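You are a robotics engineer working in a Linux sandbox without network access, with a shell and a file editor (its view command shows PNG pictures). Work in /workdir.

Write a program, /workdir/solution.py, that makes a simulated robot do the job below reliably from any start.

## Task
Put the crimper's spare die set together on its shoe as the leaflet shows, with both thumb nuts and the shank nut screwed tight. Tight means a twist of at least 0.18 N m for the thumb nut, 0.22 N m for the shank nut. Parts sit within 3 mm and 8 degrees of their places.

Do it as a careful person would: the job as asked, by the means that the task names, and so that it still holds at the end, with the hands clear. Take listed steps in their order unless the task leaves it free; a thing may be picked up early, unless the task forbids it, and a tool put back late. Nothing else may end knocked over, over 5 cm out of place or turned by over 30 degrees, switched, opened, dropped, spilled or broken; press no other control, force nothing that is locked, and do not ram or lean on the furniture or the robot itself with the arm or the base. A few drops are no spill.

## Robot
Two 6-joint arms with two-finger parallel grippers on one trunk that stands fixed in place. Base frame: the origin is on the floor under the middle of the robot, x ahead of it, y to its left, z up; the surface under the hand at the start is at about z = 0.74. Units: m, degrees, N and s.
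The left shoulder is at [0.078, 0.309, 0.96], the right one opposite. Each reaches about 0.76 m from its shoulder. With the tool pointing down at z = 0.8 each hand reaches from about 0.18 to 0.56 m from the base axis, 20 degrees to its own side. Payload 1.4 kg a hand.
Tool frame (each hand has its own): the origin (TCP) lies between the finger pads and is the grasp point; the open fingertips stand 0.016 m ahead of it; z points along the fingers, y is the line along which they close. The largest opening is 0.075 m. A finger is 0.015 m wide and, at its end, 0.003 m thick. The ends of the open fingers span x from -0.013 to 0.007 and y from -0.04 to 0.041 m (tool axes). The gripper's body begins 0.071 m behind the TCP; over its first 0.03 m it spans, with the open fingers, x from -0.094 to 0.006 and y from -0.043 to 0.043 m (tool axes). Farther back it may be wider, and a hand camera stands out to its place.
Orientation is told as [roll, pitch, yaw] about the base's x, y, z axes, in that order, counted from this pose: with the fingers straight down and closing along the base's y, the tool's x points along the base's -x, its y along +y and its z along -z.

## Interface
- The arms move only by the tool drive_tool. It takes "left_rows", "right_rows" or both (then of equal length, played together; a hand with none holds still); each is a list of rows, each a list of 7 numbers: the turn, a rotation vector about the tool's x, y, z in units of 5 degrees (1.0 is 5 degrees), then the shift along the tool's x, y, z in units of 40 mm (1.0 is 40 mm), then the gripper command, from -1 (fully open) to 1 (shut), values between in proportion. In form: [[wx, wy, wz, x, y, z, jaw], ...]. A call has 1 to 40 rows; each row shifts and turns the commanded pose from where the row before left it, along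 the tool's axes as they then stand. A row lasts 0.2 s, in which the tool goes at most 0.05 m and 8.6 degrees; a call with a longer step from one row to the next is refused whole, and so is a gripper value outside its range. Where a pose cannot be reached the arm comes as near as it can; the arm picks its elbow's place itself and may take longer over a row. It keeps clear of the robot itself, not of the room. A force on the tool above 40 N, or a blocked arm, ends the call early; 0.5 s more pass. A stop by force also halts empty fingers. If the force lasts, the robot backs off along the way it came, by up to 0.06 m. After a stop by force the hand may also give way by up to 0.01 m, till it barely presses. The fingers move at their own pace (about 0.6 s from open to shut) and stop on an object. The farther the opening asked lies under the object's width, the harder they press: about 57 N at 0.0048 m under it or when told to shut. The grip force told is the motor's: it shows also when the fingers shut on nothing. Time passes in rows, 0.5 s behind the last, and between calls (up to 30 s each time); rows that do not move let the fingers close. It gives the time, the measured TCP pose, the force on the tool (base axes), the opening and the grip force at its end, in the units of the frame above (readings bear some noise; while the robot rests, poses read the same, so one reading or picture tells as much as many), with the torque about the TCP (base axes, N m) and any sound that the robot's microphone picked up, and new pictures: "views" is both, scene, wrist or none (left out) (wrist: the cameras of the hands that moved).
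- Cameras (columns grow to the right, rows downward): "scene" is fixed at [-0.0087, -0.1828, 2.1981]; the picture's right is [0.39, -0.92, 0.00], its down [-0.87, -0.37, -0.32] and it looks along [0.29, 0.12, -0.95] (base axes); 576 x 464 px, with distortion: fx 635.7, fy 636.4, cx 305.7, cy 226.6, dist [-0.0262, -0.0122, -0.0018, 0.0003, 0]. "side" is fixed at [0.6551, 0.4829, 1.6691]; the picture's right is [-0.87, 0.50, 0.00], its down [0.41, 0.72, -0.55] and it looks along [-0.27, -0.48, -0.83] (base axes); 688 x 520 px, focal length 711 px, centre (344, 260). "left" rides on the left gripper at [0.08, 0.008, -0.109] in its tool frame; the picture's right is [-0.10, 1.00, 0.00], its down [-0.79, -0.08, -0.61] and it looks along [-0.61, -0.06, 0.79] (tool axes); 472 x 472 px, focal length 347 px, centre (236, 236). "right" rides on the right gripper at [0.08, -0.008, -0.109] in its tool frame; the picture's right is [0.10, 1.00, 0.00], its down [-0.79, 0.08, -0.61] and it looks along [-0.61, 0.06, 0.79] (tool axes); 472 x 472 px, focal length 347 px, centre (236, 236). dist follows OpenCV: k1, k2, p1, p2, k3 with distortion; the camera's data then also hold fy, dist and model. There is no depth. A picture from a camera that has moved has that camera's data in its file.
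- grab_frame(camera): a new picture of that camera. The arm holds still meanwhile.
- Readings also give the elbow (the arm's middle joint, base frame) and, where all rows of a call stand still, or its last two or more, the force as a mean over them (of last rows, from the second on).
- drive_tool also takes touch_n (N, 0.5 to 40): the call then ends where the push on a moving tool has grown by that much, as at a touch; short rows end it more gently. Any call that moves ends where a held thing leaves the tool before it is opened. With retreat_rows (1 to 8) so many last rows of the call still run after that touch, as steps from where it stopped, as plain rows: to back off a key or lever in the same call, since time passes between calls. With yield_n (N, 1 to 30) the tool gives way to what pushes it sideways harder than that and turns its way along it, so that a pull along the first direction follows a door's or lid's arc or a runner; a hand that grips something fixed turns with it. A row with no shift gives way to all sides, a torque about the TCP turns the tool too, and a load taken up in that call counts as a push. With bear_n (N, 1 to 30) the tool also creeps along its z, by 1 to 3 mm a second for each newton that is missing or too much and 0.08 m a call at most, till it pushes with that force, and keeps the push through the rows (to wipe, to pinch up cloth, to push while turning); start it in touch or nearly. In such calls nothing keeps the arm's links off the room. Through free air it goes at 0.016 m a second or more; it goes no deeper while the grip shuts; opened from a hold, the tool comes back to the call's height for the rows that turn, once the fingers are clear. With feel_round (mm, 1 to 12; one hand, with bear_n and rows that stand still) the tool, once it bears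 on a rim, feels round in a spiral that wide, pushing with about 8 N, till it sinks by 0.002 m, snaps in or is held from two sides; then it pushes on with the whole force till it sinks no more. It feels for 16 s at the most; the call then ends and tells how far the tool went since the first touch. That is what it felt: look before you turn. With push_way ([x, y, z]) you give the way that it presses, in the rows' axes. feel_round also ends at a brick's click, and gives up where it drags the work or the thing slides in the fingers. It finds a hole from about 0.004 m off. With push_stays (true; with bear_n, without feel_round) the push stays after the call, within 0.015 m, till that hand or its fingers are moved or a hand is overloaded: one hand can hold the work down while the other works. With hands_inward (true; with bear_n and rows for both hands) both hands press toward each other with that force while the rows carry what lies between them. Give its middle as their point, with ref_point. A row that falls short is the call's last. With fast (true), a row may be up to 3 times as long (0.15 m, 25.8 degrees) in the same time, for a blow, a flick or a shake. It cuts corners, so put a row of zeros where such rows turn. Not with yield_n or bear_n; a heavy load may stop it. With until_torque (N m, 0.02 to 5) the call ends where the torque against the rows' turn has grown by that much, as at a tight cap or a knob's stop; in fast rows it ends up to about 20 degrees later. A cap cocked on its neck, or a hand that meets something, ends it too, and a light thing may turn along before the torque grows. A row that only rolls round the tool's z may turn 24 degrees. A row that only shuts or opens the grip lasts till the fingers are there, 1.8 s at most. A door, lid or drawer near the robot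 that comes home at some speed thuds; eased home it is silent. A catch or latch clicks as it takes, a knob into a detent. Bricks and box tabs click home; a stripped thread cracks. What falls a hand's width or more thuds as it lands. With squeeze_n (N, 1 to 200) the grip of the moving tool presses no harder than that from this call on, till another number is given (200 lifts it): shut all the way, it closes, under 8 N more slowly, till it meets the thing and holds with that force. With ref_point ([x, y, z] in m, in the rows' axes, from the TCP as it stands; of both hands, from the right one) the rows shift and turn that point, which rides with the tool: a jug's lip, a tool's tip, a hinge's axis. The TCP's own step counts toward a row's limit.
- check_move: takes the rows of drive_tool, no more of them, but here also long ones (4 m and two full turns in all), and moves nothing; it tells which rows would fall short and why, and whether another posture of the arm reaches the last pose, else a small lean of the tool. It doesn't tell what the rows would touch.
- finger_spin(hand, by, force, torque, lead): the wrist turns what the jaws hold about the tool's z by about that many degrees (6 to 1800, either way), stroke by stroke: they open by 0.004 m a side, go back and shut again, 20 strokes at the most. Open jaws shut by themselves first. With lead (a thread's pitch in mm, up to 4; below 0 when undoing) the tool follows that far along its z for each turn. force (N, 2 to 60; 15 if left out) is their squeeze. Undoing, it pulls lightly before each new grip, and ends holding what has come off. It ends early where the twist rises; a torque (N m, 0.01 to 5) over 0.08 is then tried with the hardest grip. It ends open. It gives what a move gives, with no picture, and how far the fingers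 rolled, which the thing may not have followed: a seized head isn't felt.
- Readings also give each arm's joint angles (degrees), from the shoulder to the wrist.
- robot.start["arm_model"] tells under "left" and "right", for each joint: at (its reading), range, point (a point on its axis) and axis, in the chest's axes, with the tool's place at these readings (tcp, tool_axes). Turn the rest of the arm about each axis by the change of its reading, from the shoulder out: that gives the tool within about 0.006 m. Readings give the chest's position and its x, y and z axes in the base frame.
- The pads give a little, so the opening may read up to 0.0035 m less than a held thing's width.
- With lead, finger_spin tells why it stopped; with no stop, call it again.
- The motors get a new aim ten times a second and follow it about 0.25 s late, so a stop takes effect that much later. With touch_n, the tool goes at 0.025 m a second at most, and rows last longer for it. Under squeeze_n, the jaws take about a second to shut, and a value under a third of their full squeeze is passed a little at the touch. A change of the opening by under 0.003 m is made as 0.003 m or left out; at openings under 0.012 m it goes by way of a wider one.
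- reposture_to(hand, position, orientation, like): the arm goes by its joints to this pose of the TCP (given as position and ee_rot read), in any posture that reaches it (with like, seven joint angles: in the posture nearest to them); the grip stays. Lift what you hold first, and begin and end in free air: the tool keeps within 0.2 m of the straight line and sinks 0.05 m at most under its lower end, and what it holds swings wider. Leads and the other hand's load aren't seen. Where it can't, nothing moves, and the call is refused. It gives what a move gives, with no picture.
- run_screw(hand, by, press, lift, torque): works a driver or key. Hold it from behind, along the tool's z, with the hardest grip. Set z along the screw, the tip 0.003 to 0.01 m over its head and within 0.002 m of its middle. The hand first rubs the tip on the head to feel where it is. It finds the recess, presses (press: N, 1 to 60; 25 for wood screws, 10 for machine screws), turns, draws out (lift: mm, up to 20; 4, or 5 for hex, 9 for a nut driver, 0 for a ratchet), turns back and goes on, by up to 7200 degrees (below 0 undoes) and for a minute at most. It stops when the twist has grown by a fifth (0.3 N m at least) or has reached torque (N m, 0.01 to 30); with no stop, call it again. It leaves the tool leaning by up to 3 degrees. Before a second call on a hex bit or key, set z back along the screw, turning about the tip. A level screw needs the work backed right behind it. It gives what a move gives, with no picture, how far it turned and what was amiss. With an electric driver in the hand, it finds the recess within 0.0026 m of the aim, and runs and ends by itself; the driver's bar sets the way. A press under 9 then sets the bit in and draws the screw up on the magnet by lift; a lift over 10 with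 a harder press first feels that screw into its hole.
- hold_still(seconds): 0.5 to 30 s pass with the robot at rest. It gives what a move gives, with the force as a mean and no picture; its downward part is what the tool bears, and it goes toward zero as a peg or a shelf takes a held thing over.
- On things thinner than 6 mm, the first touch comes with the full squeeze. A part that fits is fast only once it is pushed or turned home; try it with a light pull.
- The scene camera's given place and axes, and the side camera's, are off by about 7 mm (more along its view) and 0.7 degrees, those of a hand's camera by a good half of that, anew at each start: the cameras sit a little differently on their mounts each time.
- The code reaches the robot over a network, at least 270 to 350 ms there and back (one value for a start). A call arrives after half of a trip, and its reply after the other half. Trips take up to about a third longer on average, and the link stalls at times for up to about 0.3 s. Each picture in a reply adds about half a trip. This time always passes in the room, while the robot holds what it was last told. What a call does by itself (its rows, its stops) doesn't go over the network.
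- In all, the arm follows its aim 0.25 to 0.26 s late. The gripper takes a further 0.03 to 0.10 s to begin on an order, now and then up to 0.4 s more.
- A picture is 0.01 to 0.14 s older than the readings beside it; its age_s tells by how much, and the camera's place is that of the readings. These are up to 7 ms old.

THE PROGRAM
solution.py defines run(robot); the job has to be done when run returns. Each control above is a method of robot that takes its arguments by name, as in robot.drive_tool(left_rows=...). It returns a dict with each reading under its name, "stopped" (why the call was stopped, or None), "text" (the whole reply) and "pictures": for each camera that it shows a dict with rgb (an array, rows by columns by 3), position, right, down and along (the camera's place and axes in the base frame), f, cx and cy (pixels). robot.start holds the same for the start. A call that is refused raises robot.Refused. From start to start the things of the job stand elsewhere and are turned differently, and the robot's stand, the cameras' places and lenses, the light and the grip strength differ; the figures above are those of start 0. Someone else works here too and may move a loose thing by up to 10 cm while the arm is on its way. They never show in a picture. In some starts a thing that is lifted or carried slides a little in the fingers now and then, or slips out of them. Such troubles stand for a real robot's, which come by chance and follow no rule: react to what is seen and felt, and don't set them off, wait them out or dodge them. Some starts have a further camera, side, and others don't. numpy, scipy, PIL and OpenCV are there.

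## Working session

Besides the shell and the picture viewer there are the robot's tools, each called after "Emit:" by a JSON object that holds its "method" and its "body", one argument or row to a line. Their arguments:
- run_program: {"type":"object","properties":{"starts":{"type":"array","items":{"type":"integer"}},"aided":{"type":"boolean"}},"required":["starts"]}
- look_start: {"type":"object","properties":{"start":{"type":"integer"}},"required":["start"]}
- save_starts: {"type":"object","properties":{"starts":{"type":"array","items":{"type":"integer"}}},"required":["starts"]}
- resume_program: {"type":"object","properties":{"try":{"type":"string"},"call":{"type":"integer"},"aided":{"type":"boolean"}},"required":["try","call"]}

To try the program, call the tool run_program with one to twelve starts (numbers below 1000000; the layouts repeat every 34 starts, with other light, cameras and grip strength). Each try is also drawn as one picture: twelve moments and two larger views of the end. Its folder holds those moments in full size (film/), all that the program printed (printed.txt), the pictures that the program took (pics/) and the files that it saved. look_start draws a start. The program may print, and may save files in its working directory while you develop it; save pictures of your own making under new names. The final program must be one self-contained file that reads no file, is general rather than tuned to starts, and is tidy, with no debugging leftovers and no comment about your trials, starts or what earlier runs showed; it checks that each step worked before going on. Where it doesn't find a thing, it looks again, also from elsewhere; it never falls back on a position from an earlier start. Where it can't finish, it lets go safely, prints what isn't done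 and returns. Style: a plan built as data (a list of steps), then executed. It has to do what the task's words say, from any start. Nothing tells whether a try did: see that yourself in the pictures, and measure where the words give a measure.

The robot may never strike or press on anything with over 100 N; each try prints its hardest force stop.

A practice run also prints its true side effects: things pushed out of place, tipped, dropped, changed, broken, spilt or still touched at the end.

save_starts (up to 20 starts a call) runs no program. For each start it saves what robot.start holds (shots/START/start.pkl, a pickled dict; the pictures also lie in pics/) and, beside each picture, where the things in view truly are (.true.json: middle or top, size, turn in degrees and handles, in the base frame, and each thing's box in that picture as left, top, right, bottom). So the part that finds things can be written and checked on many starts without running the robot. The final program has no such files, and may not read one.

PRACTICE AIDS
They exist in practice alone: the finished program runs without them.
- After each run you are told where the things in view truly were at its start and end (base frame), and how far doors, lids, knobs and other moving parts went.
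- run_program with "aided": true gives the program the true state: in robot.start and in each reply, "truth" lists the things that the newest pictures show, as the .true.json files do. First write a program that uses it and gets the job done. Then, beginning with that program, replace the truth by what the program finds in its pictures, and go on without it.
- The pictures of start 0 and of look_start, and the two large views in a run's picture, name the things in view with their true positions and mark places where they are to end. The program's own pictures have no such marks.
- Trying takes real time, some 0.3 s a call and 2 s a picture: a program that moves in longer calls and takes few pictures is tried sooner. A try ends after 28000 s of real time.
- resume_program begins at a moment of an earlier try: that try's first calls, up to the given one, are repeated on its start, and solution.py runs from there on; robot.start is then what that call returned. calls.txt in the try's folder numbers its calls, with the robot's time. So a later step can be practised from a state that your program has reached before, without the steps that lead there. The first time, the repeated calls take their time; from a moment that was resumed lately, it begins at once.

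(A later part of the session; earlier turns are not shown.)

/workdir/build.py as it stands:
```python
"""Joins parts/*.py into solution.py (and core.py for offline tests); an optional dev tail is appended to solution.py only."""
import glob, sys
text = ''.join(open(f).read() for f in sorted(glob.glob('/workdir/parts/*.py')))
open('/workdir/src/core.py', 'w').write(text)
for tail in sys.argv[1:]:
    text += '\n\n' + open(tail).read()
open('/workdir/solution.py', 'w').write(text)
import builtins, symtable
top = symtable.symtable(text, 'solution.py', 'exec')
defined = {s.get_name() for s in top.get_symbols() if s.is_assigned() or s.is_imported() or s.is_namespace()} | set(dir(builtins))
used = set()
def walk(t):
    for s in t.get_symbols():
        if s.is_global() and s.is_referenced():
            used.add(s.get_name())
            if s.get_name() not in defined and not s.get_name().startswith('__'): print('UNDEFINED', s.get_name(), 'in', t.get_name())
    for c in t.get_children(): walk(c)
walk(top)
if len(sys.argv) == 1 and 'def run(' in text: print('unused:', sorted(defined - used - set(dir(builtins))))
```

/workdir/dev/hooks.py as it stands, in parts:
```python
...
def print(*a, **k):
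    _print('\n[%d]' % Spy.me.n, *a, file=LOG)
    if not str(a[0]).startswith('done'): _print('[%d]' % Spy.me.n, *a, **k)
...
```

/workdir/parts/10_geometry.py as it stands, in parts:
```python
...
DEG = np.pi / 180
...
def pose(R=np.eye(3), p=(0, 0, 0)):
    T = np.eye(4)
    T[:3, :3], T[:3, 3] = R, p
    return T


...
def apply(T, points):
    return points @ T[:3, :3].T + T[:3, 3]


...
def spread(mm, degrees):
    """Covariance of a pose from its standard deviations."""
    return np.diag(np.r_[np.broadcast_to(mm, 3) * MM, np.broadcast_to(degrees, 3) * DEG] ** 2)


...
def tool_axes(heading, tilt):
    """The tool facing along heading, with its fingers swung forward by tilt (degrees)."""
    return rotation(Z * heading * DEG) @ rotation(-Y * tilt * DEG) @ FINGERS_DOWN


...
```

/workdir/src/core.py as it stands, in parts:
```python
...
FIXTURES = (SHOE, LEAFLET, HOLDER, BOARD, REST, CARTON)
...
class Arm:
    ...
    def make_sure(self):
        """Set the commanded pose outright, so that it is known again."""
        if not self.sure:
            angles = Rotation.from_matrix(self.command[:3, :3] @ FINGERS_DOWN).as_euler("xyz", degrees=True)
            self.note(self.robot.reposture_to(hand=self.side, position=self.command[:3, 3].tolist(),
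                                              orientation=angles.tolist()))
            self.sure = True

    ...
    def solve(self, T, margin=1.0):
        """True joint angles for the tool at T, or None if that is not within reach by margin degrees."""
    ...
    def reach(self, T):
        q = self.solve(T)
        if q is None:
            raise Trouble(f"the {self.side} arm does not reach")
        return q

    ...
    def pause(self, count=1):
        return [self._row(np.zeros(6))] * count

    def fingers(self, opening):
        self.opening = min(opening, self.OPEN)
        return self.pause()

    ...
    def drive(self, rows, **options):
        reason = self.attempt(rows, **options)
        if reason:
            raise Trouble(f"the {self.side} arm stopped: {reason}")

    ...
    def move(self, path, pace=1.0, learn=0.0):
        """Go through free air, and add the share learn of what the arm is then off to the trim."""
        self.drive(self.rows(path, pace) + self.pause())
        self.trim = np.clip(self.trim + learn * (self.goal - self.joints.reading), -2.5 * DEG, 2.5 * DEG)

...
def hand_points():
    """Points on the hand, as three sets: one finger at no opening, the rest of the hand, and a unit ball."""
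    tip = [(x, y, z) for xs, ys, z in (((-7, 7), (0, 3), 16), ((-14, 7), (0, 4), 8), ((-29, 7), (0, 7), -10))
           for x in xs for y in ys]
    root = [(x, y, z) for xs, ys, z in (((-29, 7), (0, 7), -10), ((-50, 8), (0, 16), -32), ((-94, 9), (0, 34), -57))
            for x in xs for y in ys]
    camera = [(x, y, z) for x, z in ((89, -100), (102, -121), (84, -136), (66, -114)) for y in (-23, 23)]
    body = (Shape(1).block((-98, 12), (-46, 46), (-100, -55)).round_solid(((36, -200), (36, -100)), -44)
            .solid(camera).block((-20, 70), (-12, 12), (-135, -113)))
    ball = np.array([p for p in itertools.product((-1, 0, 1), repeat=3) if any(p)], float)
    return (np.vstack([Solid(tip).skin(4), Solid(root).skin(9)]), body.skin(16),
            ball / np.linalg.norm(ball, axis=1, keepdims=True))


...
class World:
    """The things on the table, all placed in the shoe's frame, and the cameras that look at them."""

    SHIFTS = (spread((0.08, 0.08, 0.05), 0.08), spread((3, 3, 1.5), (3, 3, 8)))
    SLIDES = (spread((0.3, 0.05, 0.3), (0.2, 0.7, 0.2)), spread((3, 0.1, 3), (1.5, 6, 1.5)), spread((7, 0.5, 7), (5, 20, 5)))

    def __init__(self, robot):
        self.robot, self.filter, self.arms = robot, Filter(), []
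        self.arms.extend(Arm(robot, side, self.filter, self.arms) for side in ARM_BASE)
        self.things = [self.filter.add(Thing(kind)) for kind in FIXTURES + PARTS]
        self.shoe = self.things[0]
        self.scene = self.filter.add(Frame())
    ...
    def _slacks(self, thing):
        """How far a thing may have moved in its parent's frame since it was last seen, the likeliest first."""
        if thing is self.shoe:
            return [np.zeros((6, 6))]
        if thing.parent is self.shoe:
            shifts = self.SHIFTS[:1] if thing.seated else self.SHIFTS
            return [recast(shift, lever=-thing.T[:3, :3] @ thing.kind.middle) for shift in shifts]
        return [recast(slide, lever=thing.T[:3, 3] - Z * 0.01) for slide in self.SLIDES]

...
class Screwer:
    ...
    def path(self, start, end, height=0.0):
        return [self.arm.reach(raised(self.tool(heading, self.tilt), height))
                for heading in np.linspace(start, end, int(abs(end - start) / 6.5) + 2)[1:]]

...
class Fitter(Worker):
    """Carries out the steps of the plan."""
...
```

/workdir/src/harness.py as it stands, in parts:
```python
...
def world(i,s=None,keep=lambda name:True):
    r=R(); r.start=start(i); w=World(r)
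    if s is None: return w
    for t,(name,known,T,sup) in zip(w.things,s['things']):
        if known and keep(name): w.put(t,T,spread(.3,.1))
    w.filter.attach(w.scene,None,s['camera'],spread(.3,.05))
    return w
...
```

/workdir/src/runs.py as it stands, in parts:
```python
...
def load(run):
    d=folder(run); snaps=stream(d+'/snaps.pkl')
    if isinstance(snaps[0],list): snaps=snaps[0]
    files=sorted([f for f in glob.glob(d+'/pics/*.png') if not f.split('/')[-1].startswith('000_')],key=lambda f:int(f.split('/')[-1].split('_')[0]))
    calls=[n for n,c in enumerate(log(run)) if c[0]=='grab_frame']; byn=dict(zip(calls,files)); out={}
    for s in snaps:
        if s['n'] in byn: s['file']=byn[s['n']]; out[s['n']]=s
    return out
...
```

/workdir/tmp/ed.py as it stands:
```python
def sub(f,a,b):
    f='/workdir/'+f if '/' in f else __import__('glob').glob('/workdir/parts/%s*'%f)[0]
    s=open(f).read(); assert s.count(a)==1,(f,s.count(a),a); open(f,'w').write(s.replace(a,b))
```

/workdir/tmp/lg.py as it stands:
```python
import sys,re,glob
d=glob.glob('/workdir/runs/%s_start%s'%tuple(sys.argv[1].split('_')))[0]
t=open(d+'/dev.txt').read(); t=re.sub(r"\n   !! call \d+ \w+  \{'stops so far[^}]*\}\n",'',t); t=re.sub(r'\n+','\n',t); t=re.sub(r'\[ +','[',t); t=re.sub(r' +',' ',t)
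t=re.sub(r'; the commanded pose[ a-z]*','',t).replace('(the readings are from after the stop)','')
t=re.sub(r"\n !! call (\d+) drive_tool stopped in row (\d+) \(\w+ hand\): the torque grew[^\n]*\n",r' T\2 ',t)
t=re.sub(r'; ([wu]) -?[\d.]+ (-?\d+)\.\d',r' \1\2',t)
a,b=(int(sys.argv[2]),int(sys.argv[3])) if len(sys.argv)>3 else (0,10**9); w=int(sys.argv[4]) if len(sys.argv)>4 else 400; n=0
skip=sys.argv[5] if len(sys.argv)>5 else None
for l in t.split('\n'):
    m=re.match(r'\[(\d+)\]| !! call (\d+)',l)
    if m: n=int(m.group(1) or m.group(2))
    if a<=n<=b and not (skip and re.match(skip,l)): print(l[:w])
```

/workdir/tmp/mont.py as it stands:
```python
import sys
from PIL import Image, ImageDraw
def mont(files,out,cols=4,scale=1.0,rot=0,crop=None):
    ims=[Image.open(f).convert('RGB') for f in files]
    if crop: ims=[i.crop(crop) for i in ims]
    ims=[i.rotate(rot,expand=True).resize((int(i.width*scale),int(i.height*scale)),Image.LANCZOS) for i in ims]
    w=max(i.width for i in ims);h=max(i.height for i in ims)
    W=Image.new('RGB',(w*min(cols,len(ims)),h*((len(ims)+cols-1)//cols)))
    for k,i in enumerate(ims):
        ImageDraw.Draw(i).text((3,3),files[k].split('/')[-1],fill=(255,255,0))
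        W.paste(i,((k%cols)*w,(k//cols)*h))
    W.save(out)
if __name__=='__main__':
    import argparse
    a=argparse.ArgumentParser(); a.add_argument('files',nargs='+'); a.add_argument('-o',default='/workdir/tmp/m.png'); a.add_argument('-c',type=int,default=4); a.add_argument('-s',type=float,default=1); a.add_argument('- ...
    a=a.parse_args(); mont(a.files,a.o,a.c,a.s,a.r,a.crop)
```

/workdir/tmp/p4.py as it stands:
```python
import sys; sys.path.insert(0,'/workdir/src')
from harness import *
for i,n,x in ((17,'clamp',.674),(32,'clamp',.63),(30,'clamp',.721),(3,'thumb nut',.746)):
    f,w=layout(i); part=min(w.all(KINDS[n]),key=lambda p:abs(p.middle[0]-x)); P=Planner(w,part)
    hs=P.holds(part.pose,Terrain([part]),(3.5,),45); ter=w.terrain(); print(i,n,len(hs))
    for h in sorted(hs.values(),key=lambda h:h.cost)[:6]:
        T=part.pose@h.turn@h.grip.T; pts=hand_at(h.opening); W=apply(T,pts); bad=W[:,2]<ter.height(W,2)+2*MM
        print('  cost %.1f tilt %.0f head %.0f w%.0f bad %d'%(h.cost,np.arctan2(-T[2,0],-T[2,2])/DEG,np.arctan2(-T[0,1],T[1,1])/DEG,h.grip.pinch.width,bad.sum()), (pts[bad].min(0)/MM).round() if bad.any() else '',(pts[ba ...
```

```bash
sleep 45; cat /tmp/bash_jobs.1000/6ef08ed9b235/stdout | tail -8; cat /tmp/bash_jobs.1000/6ef08ed9b235/stderr; cd /workdir; sed -i 's/P.holds(part.pose,Terrain(\[part\]),(3.5,),45)/Planner(w,part,0,w.things).holds(part.pose,(3.5,),45)/; s/ter=w.terrain()/ter=w.terrain([part])/; s/\[:6\]/[:14]/' tmp/p4.py; sed -i "s/for i,n,x in .*/for i,n,x in ((32,'clamp',.63),):/" tmp/p4.py; python tmp/p4.py
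```

```text
   fetch: [shank n w16 r 16/2.1>T39/1.0]
   clamp: [punch p w20 r 20/2.4>T20/0.1] [clamp w28 r 50/4.3>50/3.8]
32 shoe [0.427, -0.036] cpu 37
   die block: [die blo w24 r -9/1.0>T-25/0.8] [die blo w24 r 5/0.3>5/1.8]
   clamp: !!: no way to take the clamp to its place FAILED
9 shoe [0.475, -0.08] cpu 137
21 shoe [0.443, 0.122] cpu 95
1 shoe [0.439, 0.074] cpu 87
32 clamp 21
  cost 2.0 tilt 30 head 10 w28 bad 61 [-98.  23. -86.] [ -4.  52. -22.]
  cost 2.2 tilt 35 head 10 w28 bad 44 [-98.  25. -69.] [-12.  52. -22.]
  cost 2.4 tilt 40 head 10 w28 bad 24 [-98.  31. -57.] [-20.  46. -22.]
  cost 2.4 tilt 30 head 10 w28 bad 88 [-98.  23. -86.] [  8.  52. -14.]
  cost 2.5 tilt 35 head 10 w28 bad 74 [-98.  23. -70.] [ -4.  52. -14.]
  cost 2.6 tilt 45 head 10 w28 bad 17 [ -73.  -23. -100.] [ 89.  42. -22.]
  cost 2.6 tilt 25 head 10 w28 bad 81 [ -98.   23. -100.] [ -4.  52. -21.]
  cost 2.9 tilt 50 head 10 w28 bad 13 [ -58.  -23. -114.] [ 89.  37. -22.]
  cost 3.1 tilt 30 head 10 w28 bad 64 [-98.  23. -86.] [ -4.  52. -22.]
  cost 3.2 tilt 35 head 10 w28 bad 47 [-98.  25. -69.] [-12.  52. -22.]
  cost 3.4 tilt 25 head 10 w28 bad 75 [-98.  23. -86.] [ -4.  52. -22.]
  cost 3.4 tilt 40 head 10 w28 bad 29 [-98.  25. -57.] [-20.  52. -22.]
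  cost 3.7 tilt 45 head 10 w28 bad 19 [ -73.  -23. -100.] [ 89.  42. -22.]
  cost 3.7 tilt 25 head 10 w28 bad 85 [ -98.   23. -100.] [ -4.  52. -21.]
```

```bash
cd /workdir; cat /tmp/bash_jobs.1000/6ef08ed9b235/stdout | tail -4; ls runs/027_start13/pics | tail -n +18 | grep png; ls runs/027_start13/film; ls dev; python tmp/mont.py $(ls runs/027_start13/pics/*.png | tail -n 6) -c 3 -s 1.0 -o tmp/m.png
```

```text
1 shoe [0.439, 0.074] cpu 87
8 shoe [0.426, -0.083] cpu 140
   die block: [die blo w24 r -12/0.9>T-25/0.7] [die blo w24 r 5/0.3>5/1.0]
   stop pin: [stop pi r 21/1.8>T20/1.3] [stop pi l 50/4.7>T-40/1.7] [stop pi r 5/0.3>5/1.2]
018_right.png
00_0s.png
01_22s.png
02_54s.png
03_72s.png
04_90s.png
05_108s.png
06_136s.png
07_159s.png
08_188s.png
09_221s.png
10_277s.png
11_311s.png
exp1.py
exp2.py
exp3.py
exp4.py
exp5.py
exp6.py
hooks.py
survey.py
touch.py
undo.py
```

```bash
cd /workdir && cat > dev/touch.py <<'EOF'
def _run(robot):
    f = Fitter(robot); left, right = f.world.arms
    T = pose(tool_axes(60, 70), (0.42, -0.04, 1.05))
    right.make_sure(); right.move([right.reach(T)]); right.drive(right.fingers(0.035) + right.pause(2))
    sight = np.array([-np.sin(25 * DEG), 0, np.cos(25 * DEG)]); target = apply(T, np.array([-0.03, 0, -0.03]))
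    for heading, tilt in ((-70, 30), (-90, 70), (-40, 20)):
        R = tool_axes(heading, tilt); U = pose(R, target - R @ (left.camera.T[:3, 3] + 0.25 * sight))
        q = left.solve(U)
        if q is None: print('no', heading, tilt); continue
        left.make_sure(); left.move([q]); robot.grab_frame(camera='left')
    robot.grab_frame(camera='side')
EOF
python build.py dev/hooks.py dev/touch.py
```

```text
(no output)
```

Emit:
{"method": "run_program", "body": {
  "starts": [0]
}}

```text
start 0: the program ran to its end; ended at 12 s after 7 calls; force stops 0; side effects: none; picture: runs/029_start0/film.png
truly, at the start (base frame, m): die block middle [0.33, -0.025, 0.751], turned -141.0 degrees; die clamp middle [0.293, -0.155, 0.745], turned 105.0 degrees; guide pillar middle [0.374, 0.202, 0.794], turned -85.0 degrees; die spring middle [0.651, 0.165, 0.762], turned 100.0 degrees; die clamp middle [0.252, -0.231, 0.745], turned -107.0 degrees; guide pillar middle [0.381, 0.112, 0.794], turned -85.0 degrees; die spring middle [0.455, 0.068, 0.762], turned 119.0 degrees; strip stop pin middle [0.434, 0.267, 0.753], turned 73.0 degrees; punch plate middle [0.528, -0.388, 0.763], turned 100.0 degrees; curling punch middle [0.255, -0.007, 0.763], turned -169.0 degrees; thumb nut middle [0.351, -0.1, 0.747], turned -93.0 degrees; thumb nut middle [0.386, -0.542, 0.747], turned 0.0 degrees; shank nut middle [0.254, -0.439, 0.757], turned -132.0 degrees; die parts board middle [0.372, -0.345, 0.744], turned -90.0 degrees; pin holder middle [0.338, 0.154, 0.754], turned -85.0 degrees; plate rest middle [0.529, -0.329, 0.747], turned -86.0 degrees
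truly, at the end (base frame, m): die block middle [0.33, -0.025, 0.751], turned -141.0 degrees; die clamp middle [0.293, -0.155, 0.745], turned 105.0 degrees; guide pillar middle [0.374, 0.202, 0.794], turned -85.0 degrees; die spring middle [0.651, 0.165, 0.762], turned 100.0 degrees; die clamp middle [0.252, -0.231, 0.745], turned -107.0 degrees; guide pillar middle [0.381, 0.112, 0.794], turned -85.0 degrees; die spring middle [0.455, 0.068, 0.762], turned 119.0 degrees; strip stop pin middle [0.434, 0.267, 0.753], turned 73.0 degrees; punch plate middle [0.528, -0.388, 0.763], turned 100.0 degrees; curling punch middle [0.255, -0.007, 0.763], turned -169.0 degrees; thumb nut middle [0.351, -0.1, 0.747], turned -93.0 degrees; thumb nut middle [0.386, -0.542, 0.747], turned 0.0 degrees; shank nut middle [0.254, -0.439, 0.757], turned -132.0 degrees; leaflet middle [0.683, -0.08, 0.873], turned -90.0 degrees; pin holder middle [0.338, 0.154, 0.754], turned -85.0 degrees; die parts board middle [0.372, -0.345, 0.744], turned -90.0 degrees
[3] no -70 30
[6] no -40 20
cpu 0
```

```bash
cd /workdir && ls runs/029_start0/pics | grep png; python tmp/mont.py $(ls runs/029_start0/pics/*.png | grep -v 000_) -c 2 -s 1.5 -o tmp/m.png
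```

```text
000_left.png
000_right.png
000_scene.png
000_side.png
008_left.png
009_side.png
```

View /workdir/tmp/m.png

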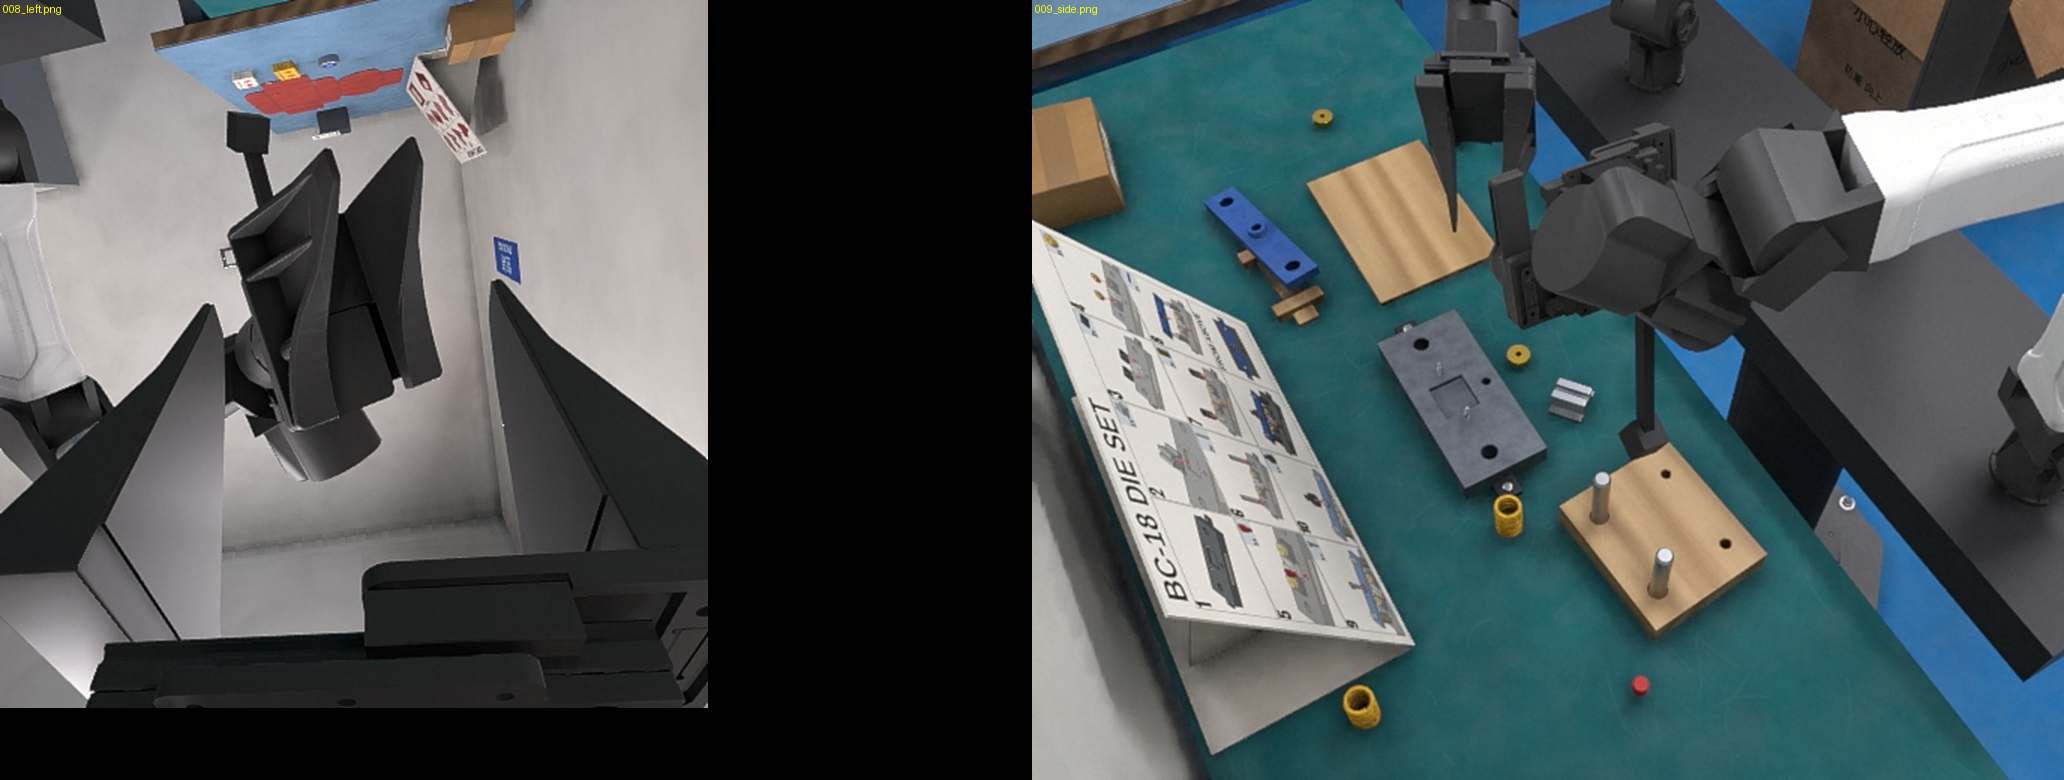

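```bash
cd /workdir && python - <<'EOF'
import sys; sys.path.insert(0,'/workdir/tmp')
from ed import sub
sub('55','''    tip = [(x, y, z) for xs, ys, z in (((-7, 7), (0, 3), 16), ((-14, 7), (0, 4), 8), ((-29, 7), (0, 7), -10))
           for x in xs for y in ys]
    root = [(x, y, z) for xs, ys, z in (((-29, 7), (0, 7), -10), ((-50, 8), (0, 16), -32), ((-94, 9), (0, 34), -57))
            for x in xs for y in ys]
''','''    outside = [(-7, 3, 16), (7, 3, 16), (-14, 4, 8), (7, 4, 8), (-29, 6, -10), (7, 7, -10),
               (-50, 10, -32), (8, 16, -32), (-94, 14, -57), (9, 34, -57)]
    tip, root = ([(x, y, z) for x, thick, z in corners for y in (0, thick)] for corners in (outside[:6], outside[4:]))
''')
sub('60','''        if thing.parent is self.shoe:
            shifts = self.SHIFTS[:1] if thing.seated else self.SHIFTS
''','''        if thing.kind in FIXTURES:
            return self.SKIDS
        if thing.parent is self.shoe:
            shifts = self.SHIFTS[:1] if thing.seated else self.SHIFTS
''')
sub('60','''    SHIFTS = (spread''','''    SKIDS = (spread((0.05, 0.05, 0), (0, 0, 0.05)), spread((3, 3, 0), (0, 0, 3)))
    SHIFTS = (spread''')
W=None
EOF
python build.py dev/hooks.py; python - <<'EOF'
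import sys; sys.path.insert(0,'/workdir/src')
from harness import *
W=pickle.load(open('/workdir/tmp/worlds.pkl','rb'))
for i in W:
  for k,(n,known,T) in enumerate(W[i]):
    if known and n in('board','holder','rest','carton','leaflet') and (T[2,2]<0.9999 or abs(T[2,3]-.74)>.0015): print(i,n,T[2].round(4))
EOF
python tmp/p4.py
```

```text
5 rest [-0.0225  0.0174  0.9996  0.7403]
13 holder [-0.0135 -0.0203  0.9997  0.737 ]
4 carton [ 2.000e-04 -4.060e-02  9.992e-01  7.398e-01]
21 rest [-0.0184 -0.0038  0.9998  0.7391]
27 carton [-0.0042 -0.012   0.9999  0.737 ]
23 carton [ 0.0058 -0.0286  0.9996  0.7407]
9 rest [-0.0274  0.0024  0.9996  0.7412]
9 carton [-0.005  -0.0049  1.      0.7371]
18 rest [ 0.0143 -0.0071  0.9999  0.7395]
7 board [-0.0654  0.0012  0.9979  0.74  ]
7 rest [ 0.0363 -0.0087  0.9993  0.7397]
24 rest [ 0.0228 -0.0051  0.9997  0.7395]
12 rest [0.0069 0.0151 0.9999 0.7404]
15 rest [0.0137 0.0024 0.9999 0.7416]
2 rest [-0.0201  0.0046  0.9998  0.7414]
25 rest [0.0273 0.004  0.9996 0.7435]
25 carton [ 0.0876 -0.0017  0.9962  0.7343]
16 carton [-0.005  -0.0325  0.9995  0.7399]
30 rest [0.0023 0.0146 0.9999 0.7396]
19 board [-0.044   0.0018  0.999   0.7401]
33 carton [-0.0017 -0.02    0.9998  0.7388]
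32 clamp 21
  cost 2.0 tilt 30 head 10 w28 bad 44 [-98.  25. -86.] [-13.  46. -24.]
  cost 2.2 tilt 35 head 10 w28 bad 33 [-98.  25. -69.] [-13.  46. -26.]
  cost 2.4 tilt 40 head 10 w28 bad 18 [-98.  29. -57.] [-17.  46. -30.]
  cost 2.4 tilt 30 head 10 w28 bad 69 [-98.  22. -86.] [  8.  46. -22.]
  cost 2.5 tilt 35 head 10 w28 bad 59 [-98.  25. -70.] [  8.  46. -22.]
  cost 2.6 tilt 45 head 10 w28 bad 7 [ -70.  -23. -100.] [ 89.  31. -37.]
  cost 2.6 tilt 25 head 10 w28 bad 63 [ -98.   22. -100.] [-13.  46. -22.]
  cost 2.9 tilt 50 head 10 w28 bad 9 [  84.  -23. -114.] [  89.   23. -100.]
  cost 3.1 tilt 30 head 10 w28 bad 47 [-98.  25. -86.] [-13.  46. -22.]
  cost 3.2 tilt 35 head 10 w28 bad 35 [-98.  25. -69.] [-13.  46. -26.]
  cost 3.4 tilt 25 head 10 w28 bad 55 [-98.  25. -86.] [-13.  46. -24.]
  cost 3.4 tilt 40 head 10 w28 bad 21 [-98.  25. -57.] [-13.  46. -30.]
  cost 3.7 tilt 45 head 10 w28 bad 9 [ -70.  -23. -100.] [ 89.  31. -34.]
  cost 3.7 tilt 25 head 10 w28 bad 66 [ -98.   22. -100.] [  3.  46. -22.]
```

```bash
cd /workdir && (python tmp/p1.py 32 > tmp/p1_32.txt 2>&1 &) ; grep -l UNDO runs/*/dev.txt; for r in $(grep -l UNDO runs/*/dev.txt); do echo == $r; grep -B2 -A0 UNDO $r | sed -E 's/; ([wu]) (-?[0-9.]+) (-?[0-9]+)\.[0-9]/ \1\2:\3/g' | cut -c1-900 | tail -12; done
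```

```text
runs/024_start0/dev.txt
runs/024_start13/dev.txt
runs/024_start8/dev.txt
== runs/024_start0/dev.txt
z -0.6 take [ 0.6  1.5 -0. ] w109.1:2 w106.8:3 w104.6:7 w102.1:6 w99.9:12 w97.5:19 w95.6:24 w93.2:25 w91.6:28 w89.4:34 w87.0:41 w84.5:40; 
z -0.2 take [1.  1.2 0.3]; 
UNDO -2.0 u31.3:-18 u32.3:-18 u34.2:-13 u35.4:-21 u36.9:-23 u38.0:-23 u39.2:-30 u40.4:-33 u42.1:-34 u43.7:-28 u45.4:-30 u47.2:-22 u48.9:-18 u50.6:-17 u52.3:-13 u54.4:-11 u55.7:-7 u57.9:-6 u59.0:-5 u60.5:-4 u62.4:-5 u63.5:0 u65.4:-2 u66.4:-3 u68.5:0 u69.7:-6 u71.2:0 u72.9:-1 u73.9:-1; 
--
z -0.1 take [ 0.4 -0.8 -0.5] w100.4:20 w98.3:22 w95.3:16 w93.1:19 w91.1:22 w89.2:40 w87.6:45; 
z -0.0 take [-1.2 -0.8 -0.2]; 
UNDO 4.0 u21.4:-12 u22.4:-19 u24.1:-19 u25.7:-14 u27.4:-17 u28.4:-21 u29.5:-22 u30.6:-34 u31.6:-44 u32.7:-46 u33.9:-52 u35.2:-53 u36.8:-49 u38.7:-49 u40.5:-45 u42.0:-41 u43.8:-33 u45.8:-32 u47.6:-28 u49.0:-23 u50.8:-22 u52.7:-25 u54.5:-17 u56.1:-14 u58.0:-8 u59.5:-4 u61.3:-7 u62.9:-5 u64.3:-2; 
--
z 1.3 take [-0.2 -0.4  0.4] w102.8:11 w101.4:26 w99.3:30 w97.0:37 w94.6:40 w92.2:45 w90.1:47; 
z 1.1 take [ 0.  -0.9 -0.8]; 
UNDO 7.5 u24.7:-2 u25.9:-8 u27.1:-6 u28.4:-12 u29.8:-12 u31.1:-7 u32.5:-10 u34.1:-9 u35.6:-11 u37.1:-12 u38.7:-9 u40.4:-12 u41.9:-9 u43.3:-11 u44.8:-14 u46.5:-12 u48.0:-12 u49.5:-7 u50.9:-10 u52.5:-2 u54.1:-5 u55.5:-7 u57.1:-4 u58.8:-3 u60.4:-2 u61.9:-4 u63.5:-3 u65.1:-1 u66.3:1; 
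== runs/024_start13/dev.txt
--
z 0.0 take [ 0.1  0.1 -0.2] w44.0:20 w41.9:26 w39.1:20 w36.4:11 w33.9:18 w31.7:25 w29.8:35 w27.8:40 w25.4:42; 
z 0.1 take [ 0.3 -0.6  1.1]; 
UNDO 9.6 u-34.7:-12 u-33.9:-16 u-32.5:-28 u-31.5:-25 u-30.3:-34 u-28.7:-40 u-27.2:-35 u-25.5:-33 u-23.9:-26 u-21.8:-29 u-20.2:-22 u-18.6:-15 u-17.1:-21 u-15.4:-14 u-13.7:-12 u-11.9:-9 u-10.1:-5 u-8.9:-10 u-7.1:-10 u-5.7:-2 u-4.1:-5 u-2.6:-8 u-1.5:-11 u0.3:-8 u2.2:-2 u3.3:-7 u4.8:0 u6.2:-0 u7.9:-0; 
--
z -0.2 take [-0.4  0.   0.5] w109.9:37 w108.9:53; 
z 0.0 take [0.4 1.1 0.3]; 
UNDO -4.6 u30.1:-15 u30.4:-28 u31.2:-43 u32.8:-44 u34.1:-47 u35.9:-39 u37.6:-37 u39.2:-36 u40.6:-37 u42.5:-31 u44.2:-31 u45.8:-26 u47.6:-24 u49.2:-22 u51.1:-16 u52.5:-13 u54.0:-12 u55.7:-17 u56.9:-19 u58.1:-30 u58.8:-32 u60.1:-40 u61.4:-44 u62.9:-41 u64.7:-39 u66.5:-32 u68.3:-29 u70.1:-25 u71.7:-18; 
--
z 0.2 take [1.  0.8 0.2] w113.1:9 w110.9:9 w108.5:17 w106.6:11 w104.0:17 w101.8:20 w99.3:23 w97.0:25 w94.9:29 w92.6:32 w90.4:39 w87.9:34 w86.0:41 w83.6:48 w81.4:48; 
z 1.9 take [-0.4 -1.4  1. ]; 
UNDO 0.4 u35.9:-4 u37.1:-8 u38.5:-11 u39.4:-11 u40.8:-14 u42.3:-17 u43.7:-19 u45.3:-14 u46.8:-13 u48.5:-15 u50.0:-14 u51.6:-17 u53.0:-13 u54.5:-14 u56.4:-11 u57.7:-9 u59.4:-10 u60.6:-9 u62.3:-7 u63.6:-5 u65.3:-9 u66.7:-15 u68.2:-10 u69.7:-7 u71.7:-9 u73.1:-5 u74.9:-3 u76.4:-7 u78.0:-2; 
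== runs/024_start8/dev.txt
z -0.4 take [ 2.7  2.9 -0.9] w111.4:30 w109.6:39 w107.7:43; 
z -0.1 take [1.6 2.3 0.7]; 
UNDO -5.8 u31.0:-19 u31.3:-35 u31.9:-47 u33.2:-50 u35.0:-45 u36.7:-44 u38.7:-39 u40.4:-33 u42.1:-34 u43.8:-28 u45.8:-24 u47.5:-21 u49.3:-15 u50.9:-13 u52.9:-15 u54.6:-9 u55.8:-4 u57.8:-6 u59.3:-4 u60.9:-4 u62.5:-3 u64.1:-9 u65.0:0 u66.8:-5 u68.4:-5 u69.5:-1 u71.0:-1 u72.9:-6 u74.1:-2; 
--
z -0.1 take [-1.1  1.   1.1] w110.1:19 w107.9:13 w105.6:16 w103.9:23 w102.0:35 w100.2:43 w98.0:54; 
z 0.0 take [ 3.   2.1 -0.9]; 
UNDO -1.9 u31.0:-18 u31.8:-23 u33.3:-24 u35.0:-23 u37.5:-9 u38.7:-13 u39.7:-16 u40.9:-21 u42.5:-25 u43.6:-30 u44.6:-44 u45.8:-39 u47.2:-39 u48.4:-45 u50.1:-46 u51.4:-40 u53.2:-44 u54.8:-34 u56.7:-35 u58.2:-32 u60.1:-27 u61.8:-21 u63.4:-20 u64.9:-21 u66.9:-12 u68.7:-10 u70.1:-11 u72.2:-6 u73.8:-6; 
```

```bash
cd /workdir && cat tmp/p1_32.txt; python tmp/lg.py 024_0 0 100000 260 | grep -A28 "SCREW" | tail -62 | cut -c1-230; python - <<'EOF'
import sys,pickle,collections
f=open('/workdir/runs/024_start0/log.pkl','rb'); L=[]
while True:
    try: L.append(pickle.load(f))
    except EOFError: break
print(collections.Counter(l[0] for l in L), L[-1][2].get('t'))
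print([l for l in L if l[2].get('stopped')][0][2]['stopped'])
print(sorted({k for l in L for k in l[2]}))
EOF
```

```text
z 2.8 take [-0.4 0.2 0.6]; end -59.1 24.1 [0.6 -0.6 -0.8] 3.0; 
z 2.1 take [2.1 1.7 -0.1]; end -59.3 24.1 [1.1 -1.3 -1.9] 6.1; 
z 2.1 take [-1.7 -0.5 0.4];  T32 end -57.1 23.7 [-0.1 0.3 -1.1] -4.0; 
z 1.3 take [-1.1 -1.1 -0.1] w1 w3 w4 w1 w0 w0 w3 w-1 w0 w0 w-0 w0 w-1 w0 w2 w8 w2 w3 w4; 
z 1.3 take [0. -0.9 -0.8];  T25 end -19.9 24.1 [-1.4 0.2 -2.2] -1.1; 
z 0.9 take [-1.3 0.8 0.1] w5 w4 w7 w5 w5 w2 w1 w4 w5 w4 w2 w3 w9 w1 w5 w2 w5 w3 w8; 
z 0.9 take [-0.6 0.3 0.6];  T8 end 98.5 24.1 [-0.2 0.6 0.3] -4.9; 
z 0.6 take [-0. 1.3 -0.6] w2 w2 w3 w5 w-0 w3 w1 w1 w6 w6 w1 w8 w4 w3 w4 w2 w6 w1 w3; 
z 0.6 take [-0.4 -1.7 -0.3];  T9 end 79.7 23.7 [-0.7 -1.7 -0.7] -4.2; 
z 0.5 take [-1.8 -0.2 0.1] w7 w4 w0 w2 w2 w3 w6 w3 w1 w5 w1 w2 w4 w5 w4 w6 w8 w3 w3; 
z 0.5 take [1. 1.4 -0.8];  T25 end -25.1 24.1 [0.4 0. -2.5] -4.8; 
z 0.1 take [-0.5 0.6 -0.4] w0 w2 w6 w5 w4 w6 w1 w8 w6 w1 w3 w5 w6 w3 w6 w7 w1 w6 w5; 
z 0.1 take [-1.2 -2.2 0.5]; end -57.3 23.7 [-0.6 1.2 -1.5] 20.0; 
z -0.1 take [0.4 -0.8 -0.5] w20 w22 w16 w19 w22 w40 w45; 
z -0.0 take [-1.2 -0.8 -0.2]; 
UNDO 4.0 u-12 u-19 u-19 u-14 u-17 u-21 u-22 u-34 u-44 u-46 u-52 u-53 u-49 u-49 u-45 u-41 u-33 u-32 u-28 u-23 u-22 u-25 u-17 u-14 u-8 u-4 u-7 u-5 u-2; 
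SCREW right tilt 0 sweep 100.0 -60.0; 
z 0.1 take [-0.8 0. -0.9];  T28 end -33.9 23.7 [-0.9 0.6 -2.9] -1.8; 
z 0.1 take [-0.8 -0.9 -0.6] w18 w20 w18 w23 w27 w45 w53; sits 0.2 0.0 0.3; 
[1082] done: thumb nut tight on the right stud
sits 349.3 -10.7 0.1; 
[1087] t=2009 PICK stop pin left direct tilt 20 cost 0.9 opening 32.0; 
[1099] place direct cost 1.5 drop 0 width 12.2 slid [-2. -0.2 0.6 0. -0.2 -0.4]; over [0.3 -0. 14. -0.1 0.2 -0.2]; in 0 4.5; in 0 -1.0; sits 0.3 0.1 0.1; 
[1114] done: stop pin in the front hole
sits 129.0 4.6 0.2; 
[1117] t=2052 PICK pillar left direct tilt 10 cost 0.1 opening 34.0; 
[1131] place direct cost 0.3 drop 0 width 14.8 slid [2.6 -0.3 0.7 0.2 0.7 -0.2]; over [-0.6 -0.2 23.8 0.2 0.1 0. ]; in 0 13.3; in 0 3.3; in 0 -1.1; sits 0.2 -0.8 0.2; 
[1145] done: pillar in the left hole
sits 363.5 4.4 0.2; 
[1148] t=2096 PICK pillar right direct tilt 40 cost 1.2 opening 34.0; 
[1162] place direct cost 1.7 drop 0 width 15.2 slid [0.6 -0.7 -0.4 0.4 0.5 -0.2]; over [0.8 0.8 21.8 0.5 -0.1 -0.1]; in 0 13.6; in 0 4.7; in 0 -1.2; sits 0.0 -0.5 0.3; 
[1179] done: pillar in the right hole
sits 73.8 -23.5 0.0; 
[1182] t=2159 PICK spring left direct tilt 20 cost 0.4 opening 44.0; 
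[1195] place direct cost 0.4 drop 0 width 25.2 slid [0.6 -0.4 0.1 0.6 0.1 -0.2]; over [-0.3 -0.6 76.5 0.2 0.3 0. ]; in 0 68.5; in 0 57.7; in 0 47.2; in 0 36.4; in 0 26.2; in 0 16.3; in 0 6.8; in 0 0.3; sits 0.3 1.2 0.5; 
[1213] done: spring over the left pillar
sits 385.5 -24.5 0.2; 
[1216] t=2210 PICK spring left direct tilt 50 cost 1.9 opening 44.0; 
[1229] place direct cost 2.7 drop 0 width 24.4 slid [-0.2 -0. 0. 0. 0.3 0.1]; over [-0.1 0.1 75.1 0.3 0.3 -0.2]; in 0 63.7; in 0 51.7; in 0 40.0; in 0 28.5; in 0 18.3; in 0 7.3; in 0 0.3; sits 0.2 0.4 0.1; 
[1249] done: spring over the right pillar
sits 320.4 -56.0 12.9; 
[1253] t=2272 PICK punch plate right direct tilt 2 cost 1.7 opening 58.0; 
[1266] place direct cost 0.1 drop 0 width 40.0 slid [-1.1 -0.1 -0.7 0.1 -0.2 -0.2]; over [0.1 -0.3 32.6 0.2 0. -0.2]; in 0 23.3; in 0 14.6; in 0 5.7; in 0 -0.0; sits 0.5 0.6 0.3; 
[1282] done: punch plate on the pillars
sits 196.3 -52.1 0.0; 
--
SCREW right tilt 10 sweep 105.0 -55.0; 
z 5.4 take [2.3 -3.8 -0.9]; end -54.4 33.7 [-1.7 4.5 -2.3] 2.2; 
z 5.4 take [-1.1 0.9 -0.1]; end -55.0 32.9 [0.7 -1. -1.4] 5.1; 
z 4.3 take [-1.3 0.6 0.5]; end -54.9 32.9 [0.6 -0.5 -0.5] 9.1; 
z 4.3 take [-1. 0.9 0.7]; end -55.1 33.7 [0.6 -0.6 -0.8] -0.8; 
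z 3.0 take [-0.5 1.5 0.6]; end -55.0 32.9 [0.2 -1.5 -0.6] 7.5; 
z 3.0 take [0.1 0.9 -0.3]; end -54.9 32.9 [0.2 -1. -1.4] 4.7; 
z 1.8 take [-1.6 -0.2 -1. ];  T31 end -47.6 32.6 [-0.3 2. -2.3] -3.9; 
z 1.3 take [-0.2 -0.4 0.4] w11 w26 w30 w37 w40 w45 w47; 
z 1.1 take [0. -0.9 -0.8]; 
UNDO 7.5 u-2 u-8 u-6 u-12 u-12 u-7 u-10 u-9 u-11 u-12 u-9 u-12 u-9 u-11 u-14 u-12 u-12 u-7 u-10 u-2 u-5 u-7 u-4 u-3 u-2 u-4 u-3 u-1 u1; 
SCREW right tilt 10 sweep 105.0 -55.0; 
z 0.1 take [0.9 0.6 -0. ]; end -50.6 33.7 [-2. 3. -0.3] 57.6; 
z 0.7 take [-0.5 0. 0.9] w31 w52 w60; sits 0.3 0.8 1.0; 
[1485] done: shank nut tight on the boss

Counter({'drive_tool': 1270, 'grab_frame': 209, 'reposture_to': 9, 'start': 1}) 2752.9
stopped in row 8 (right hand): the torque grew by the amount asked; the commanded pose is now the measured one
['arm_model', 'chest axes', 'chest position', "left joints allow a turn about the tool's z of", 'left_contact_force', 'left_ee_rot', 'left_elbow', 'left_grip_force', 'left_joint angles', 'left_mean force', 'left_position', 'left_width', 'left_wrist_torque', "right joints allow a turn about the tool's z of", 'right_contact_force', 'right_ee_rot', 'right_elbow', 'right_grip_force', 'right_joint angles', 'right_mean force', 'right_position', 'right_width', 'right_wrist_torque', 'stopped', 'stopped in row 10 (right hand)', 'stopped in row 25 (right hand)', 'stopped in row 26 (right hand)', 'stopped in row 28 (right hand)', 'stopped in row 31 (right hand)', 'stopped in row 32 (right hand)', 'stopped in row 7 (right hand)', 'stopped in row 8 (right hand)', 'stopped in row 9 (right hand)', 't', 'taken', 'text']
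```

```bash
cd /workdir && cat tmp/p1_32.txt; python tmp/lg.py 024_13 0 100000 260 | tail -22 | cut -c1-230; for r in 020_29 021_0 022_0 022_13 023_0 023_13; do python tmp/lg.py $r 0 100000 260 2>/dev/null | grep -B12 "done: shank" | cut -c1-200; done
```

```text
z 5.2 take [4.2 -3.2 0.8]; 
[1212] shank nut tight on the boss: the fingers do not get round the shank nut
sits 0.2 5.2 0.2; 
SCREW right tilt 10 sweep 115.0 -45.0; 
z 5.3 take [0.3 1.9 -0.4];  T31 end -40.9 32.8 [-1.3 -0.2 -1. ] -7.0; 
z 4.3 take [-0.7 -0.5 1.9] w-0 w5 w3 w2 w4 w6 w-0 w-3 w4 w3 w-1 w2 w3 w3 w2 w0 w4 w2 w4; 
z 3.7 take [-1.2 -1.1 0.2]; end -44.7 33.0 [-1.1 0.3 -1.5] 1.1; 
z 3.7 take [-0.1 -0.2 0.1];  T25 end -7.3 33.0 [-0.3 0.9 -0.9] -6.4; 
z 3.3 take [0.5 0.7 -0.9] w5 w6 w4 w2 w6 w6 w4 w6 w6 w4 w-2 w3 w1 w6 w-0 w0 w5 w3 w2; 
z 3.3 take [-0.3 -0.1 -0.5]; end -44.3 33.3 [-0.9 -0.3 -2.4] 4.0; 
z 2.0 take [2. 2.5 1. ]; end -44.3 32.8 [0.2 -0.2 -0.8] 3.6; 
z 2.0 take [0.5 -0.4 0.1];  T22 end 11.7 33.6 [-2.5 0.4 -1. ] -1.5; 
z 0.8 take [0.1 -0.4 0.8] w5 w6 w8 w1 w1 w4 w5 w5 w3 w1 w6 w2 w1 w2 w5 w1 w-1 w1 w0; 
z 0.8 take [-0.6 -0.3 -0.6];  T19 end 31.3 33.6 [-2.1 0.8 -3.1] -2.2; 
z 0.2 take [1. 0.8 0.2] w9 w9 w17 w11 w17 w20 w23 w25 w29 w32 w39 w34 w41 w48 w48; 
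z 1.9 take [-0.4 -1.4 1. ]; 
UNDO 0.4 u-4 u-8 u-11 u-11 u-14 u-17 u-19 u-14 u-13 u-15 u-14 u-17 u-13 u-14 u-11 u-9 u-10 u-9 u-7 u-5 u-9 u-15 u-10 u-7 u-9 u-5 u-3 u-7 u-2; 
SCREW right tilt 10 sweep 115.0 -45.0; 
z 0.6 take [-0.3 -0.4 -0.9]; end -41.3 32.8 [-2.8 1. -0.8] 49.0; 
z 0.5 take [-0.9 0.3 0.7] w13 w28 w41 w51 w62; sits 0.3 0.9 0.3; 
[1416] done: shank nut tight on the boss

[1270] place direct cost 3.5 drop 6 width 33.7 slid [-0.5 -0.1 -0.3 0.3 -0.4 0.3]; over [-0.7 -0.1 20.5 0.3 -0.3 0. ]; in 0 11.4; in 0 5.3; sits 0.2 4.6 0.2; take [-0.4 -0.1 0.9]; 
z 5.4; end -119.4 33.0 [0.8 -0. 0.1] 5.3; take [-0.7 0. -0.2]; 
z 5.4; end -119.5 33.3 [0.8 1.3 -1. ] 3.1; take [-0. -0.4 0.2]; 
z 4.9; end -119.6 34.0 [0.6 0.3 -1.2] 5.1; take [0.7 -0.2 0.5]; 
z 4.9; end -119.3 33.3 [0.5 0.6 -0.8] 5.9; take [0.3 0.3 0.2]; 
z 4.5; end -119.5 32.6 [0.5 -0.4 -0.4] 4.8; take [-0.5 0.1 -0.2]; 
z 4.5; end -119.2 33.0 [0.8 -0.3 2.4] 3.0; take [-1.5 -1.3 0.1]; 
z 3.1; end -118.0 32.6 [0.6 0.1 2. ] 22.4; take [2.3 0.2 0.7]; 
z 3.1; 
 !! call 1320 drive_tool stopped in row 19 (left hand): the held thing left the tool{'stops so far': '1, the hardest at 40 N'}
end -47.3 10.5 [9.8 -13.4 4.6] 3.5; take [-1.7 0. -0.5]; 
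z 2.9 w13 w14 w2 w13 w24 w30 w41 w51 w54; sits 0.8 2.1 0.4; 
[1337] done: shank nut tight on the boss
```

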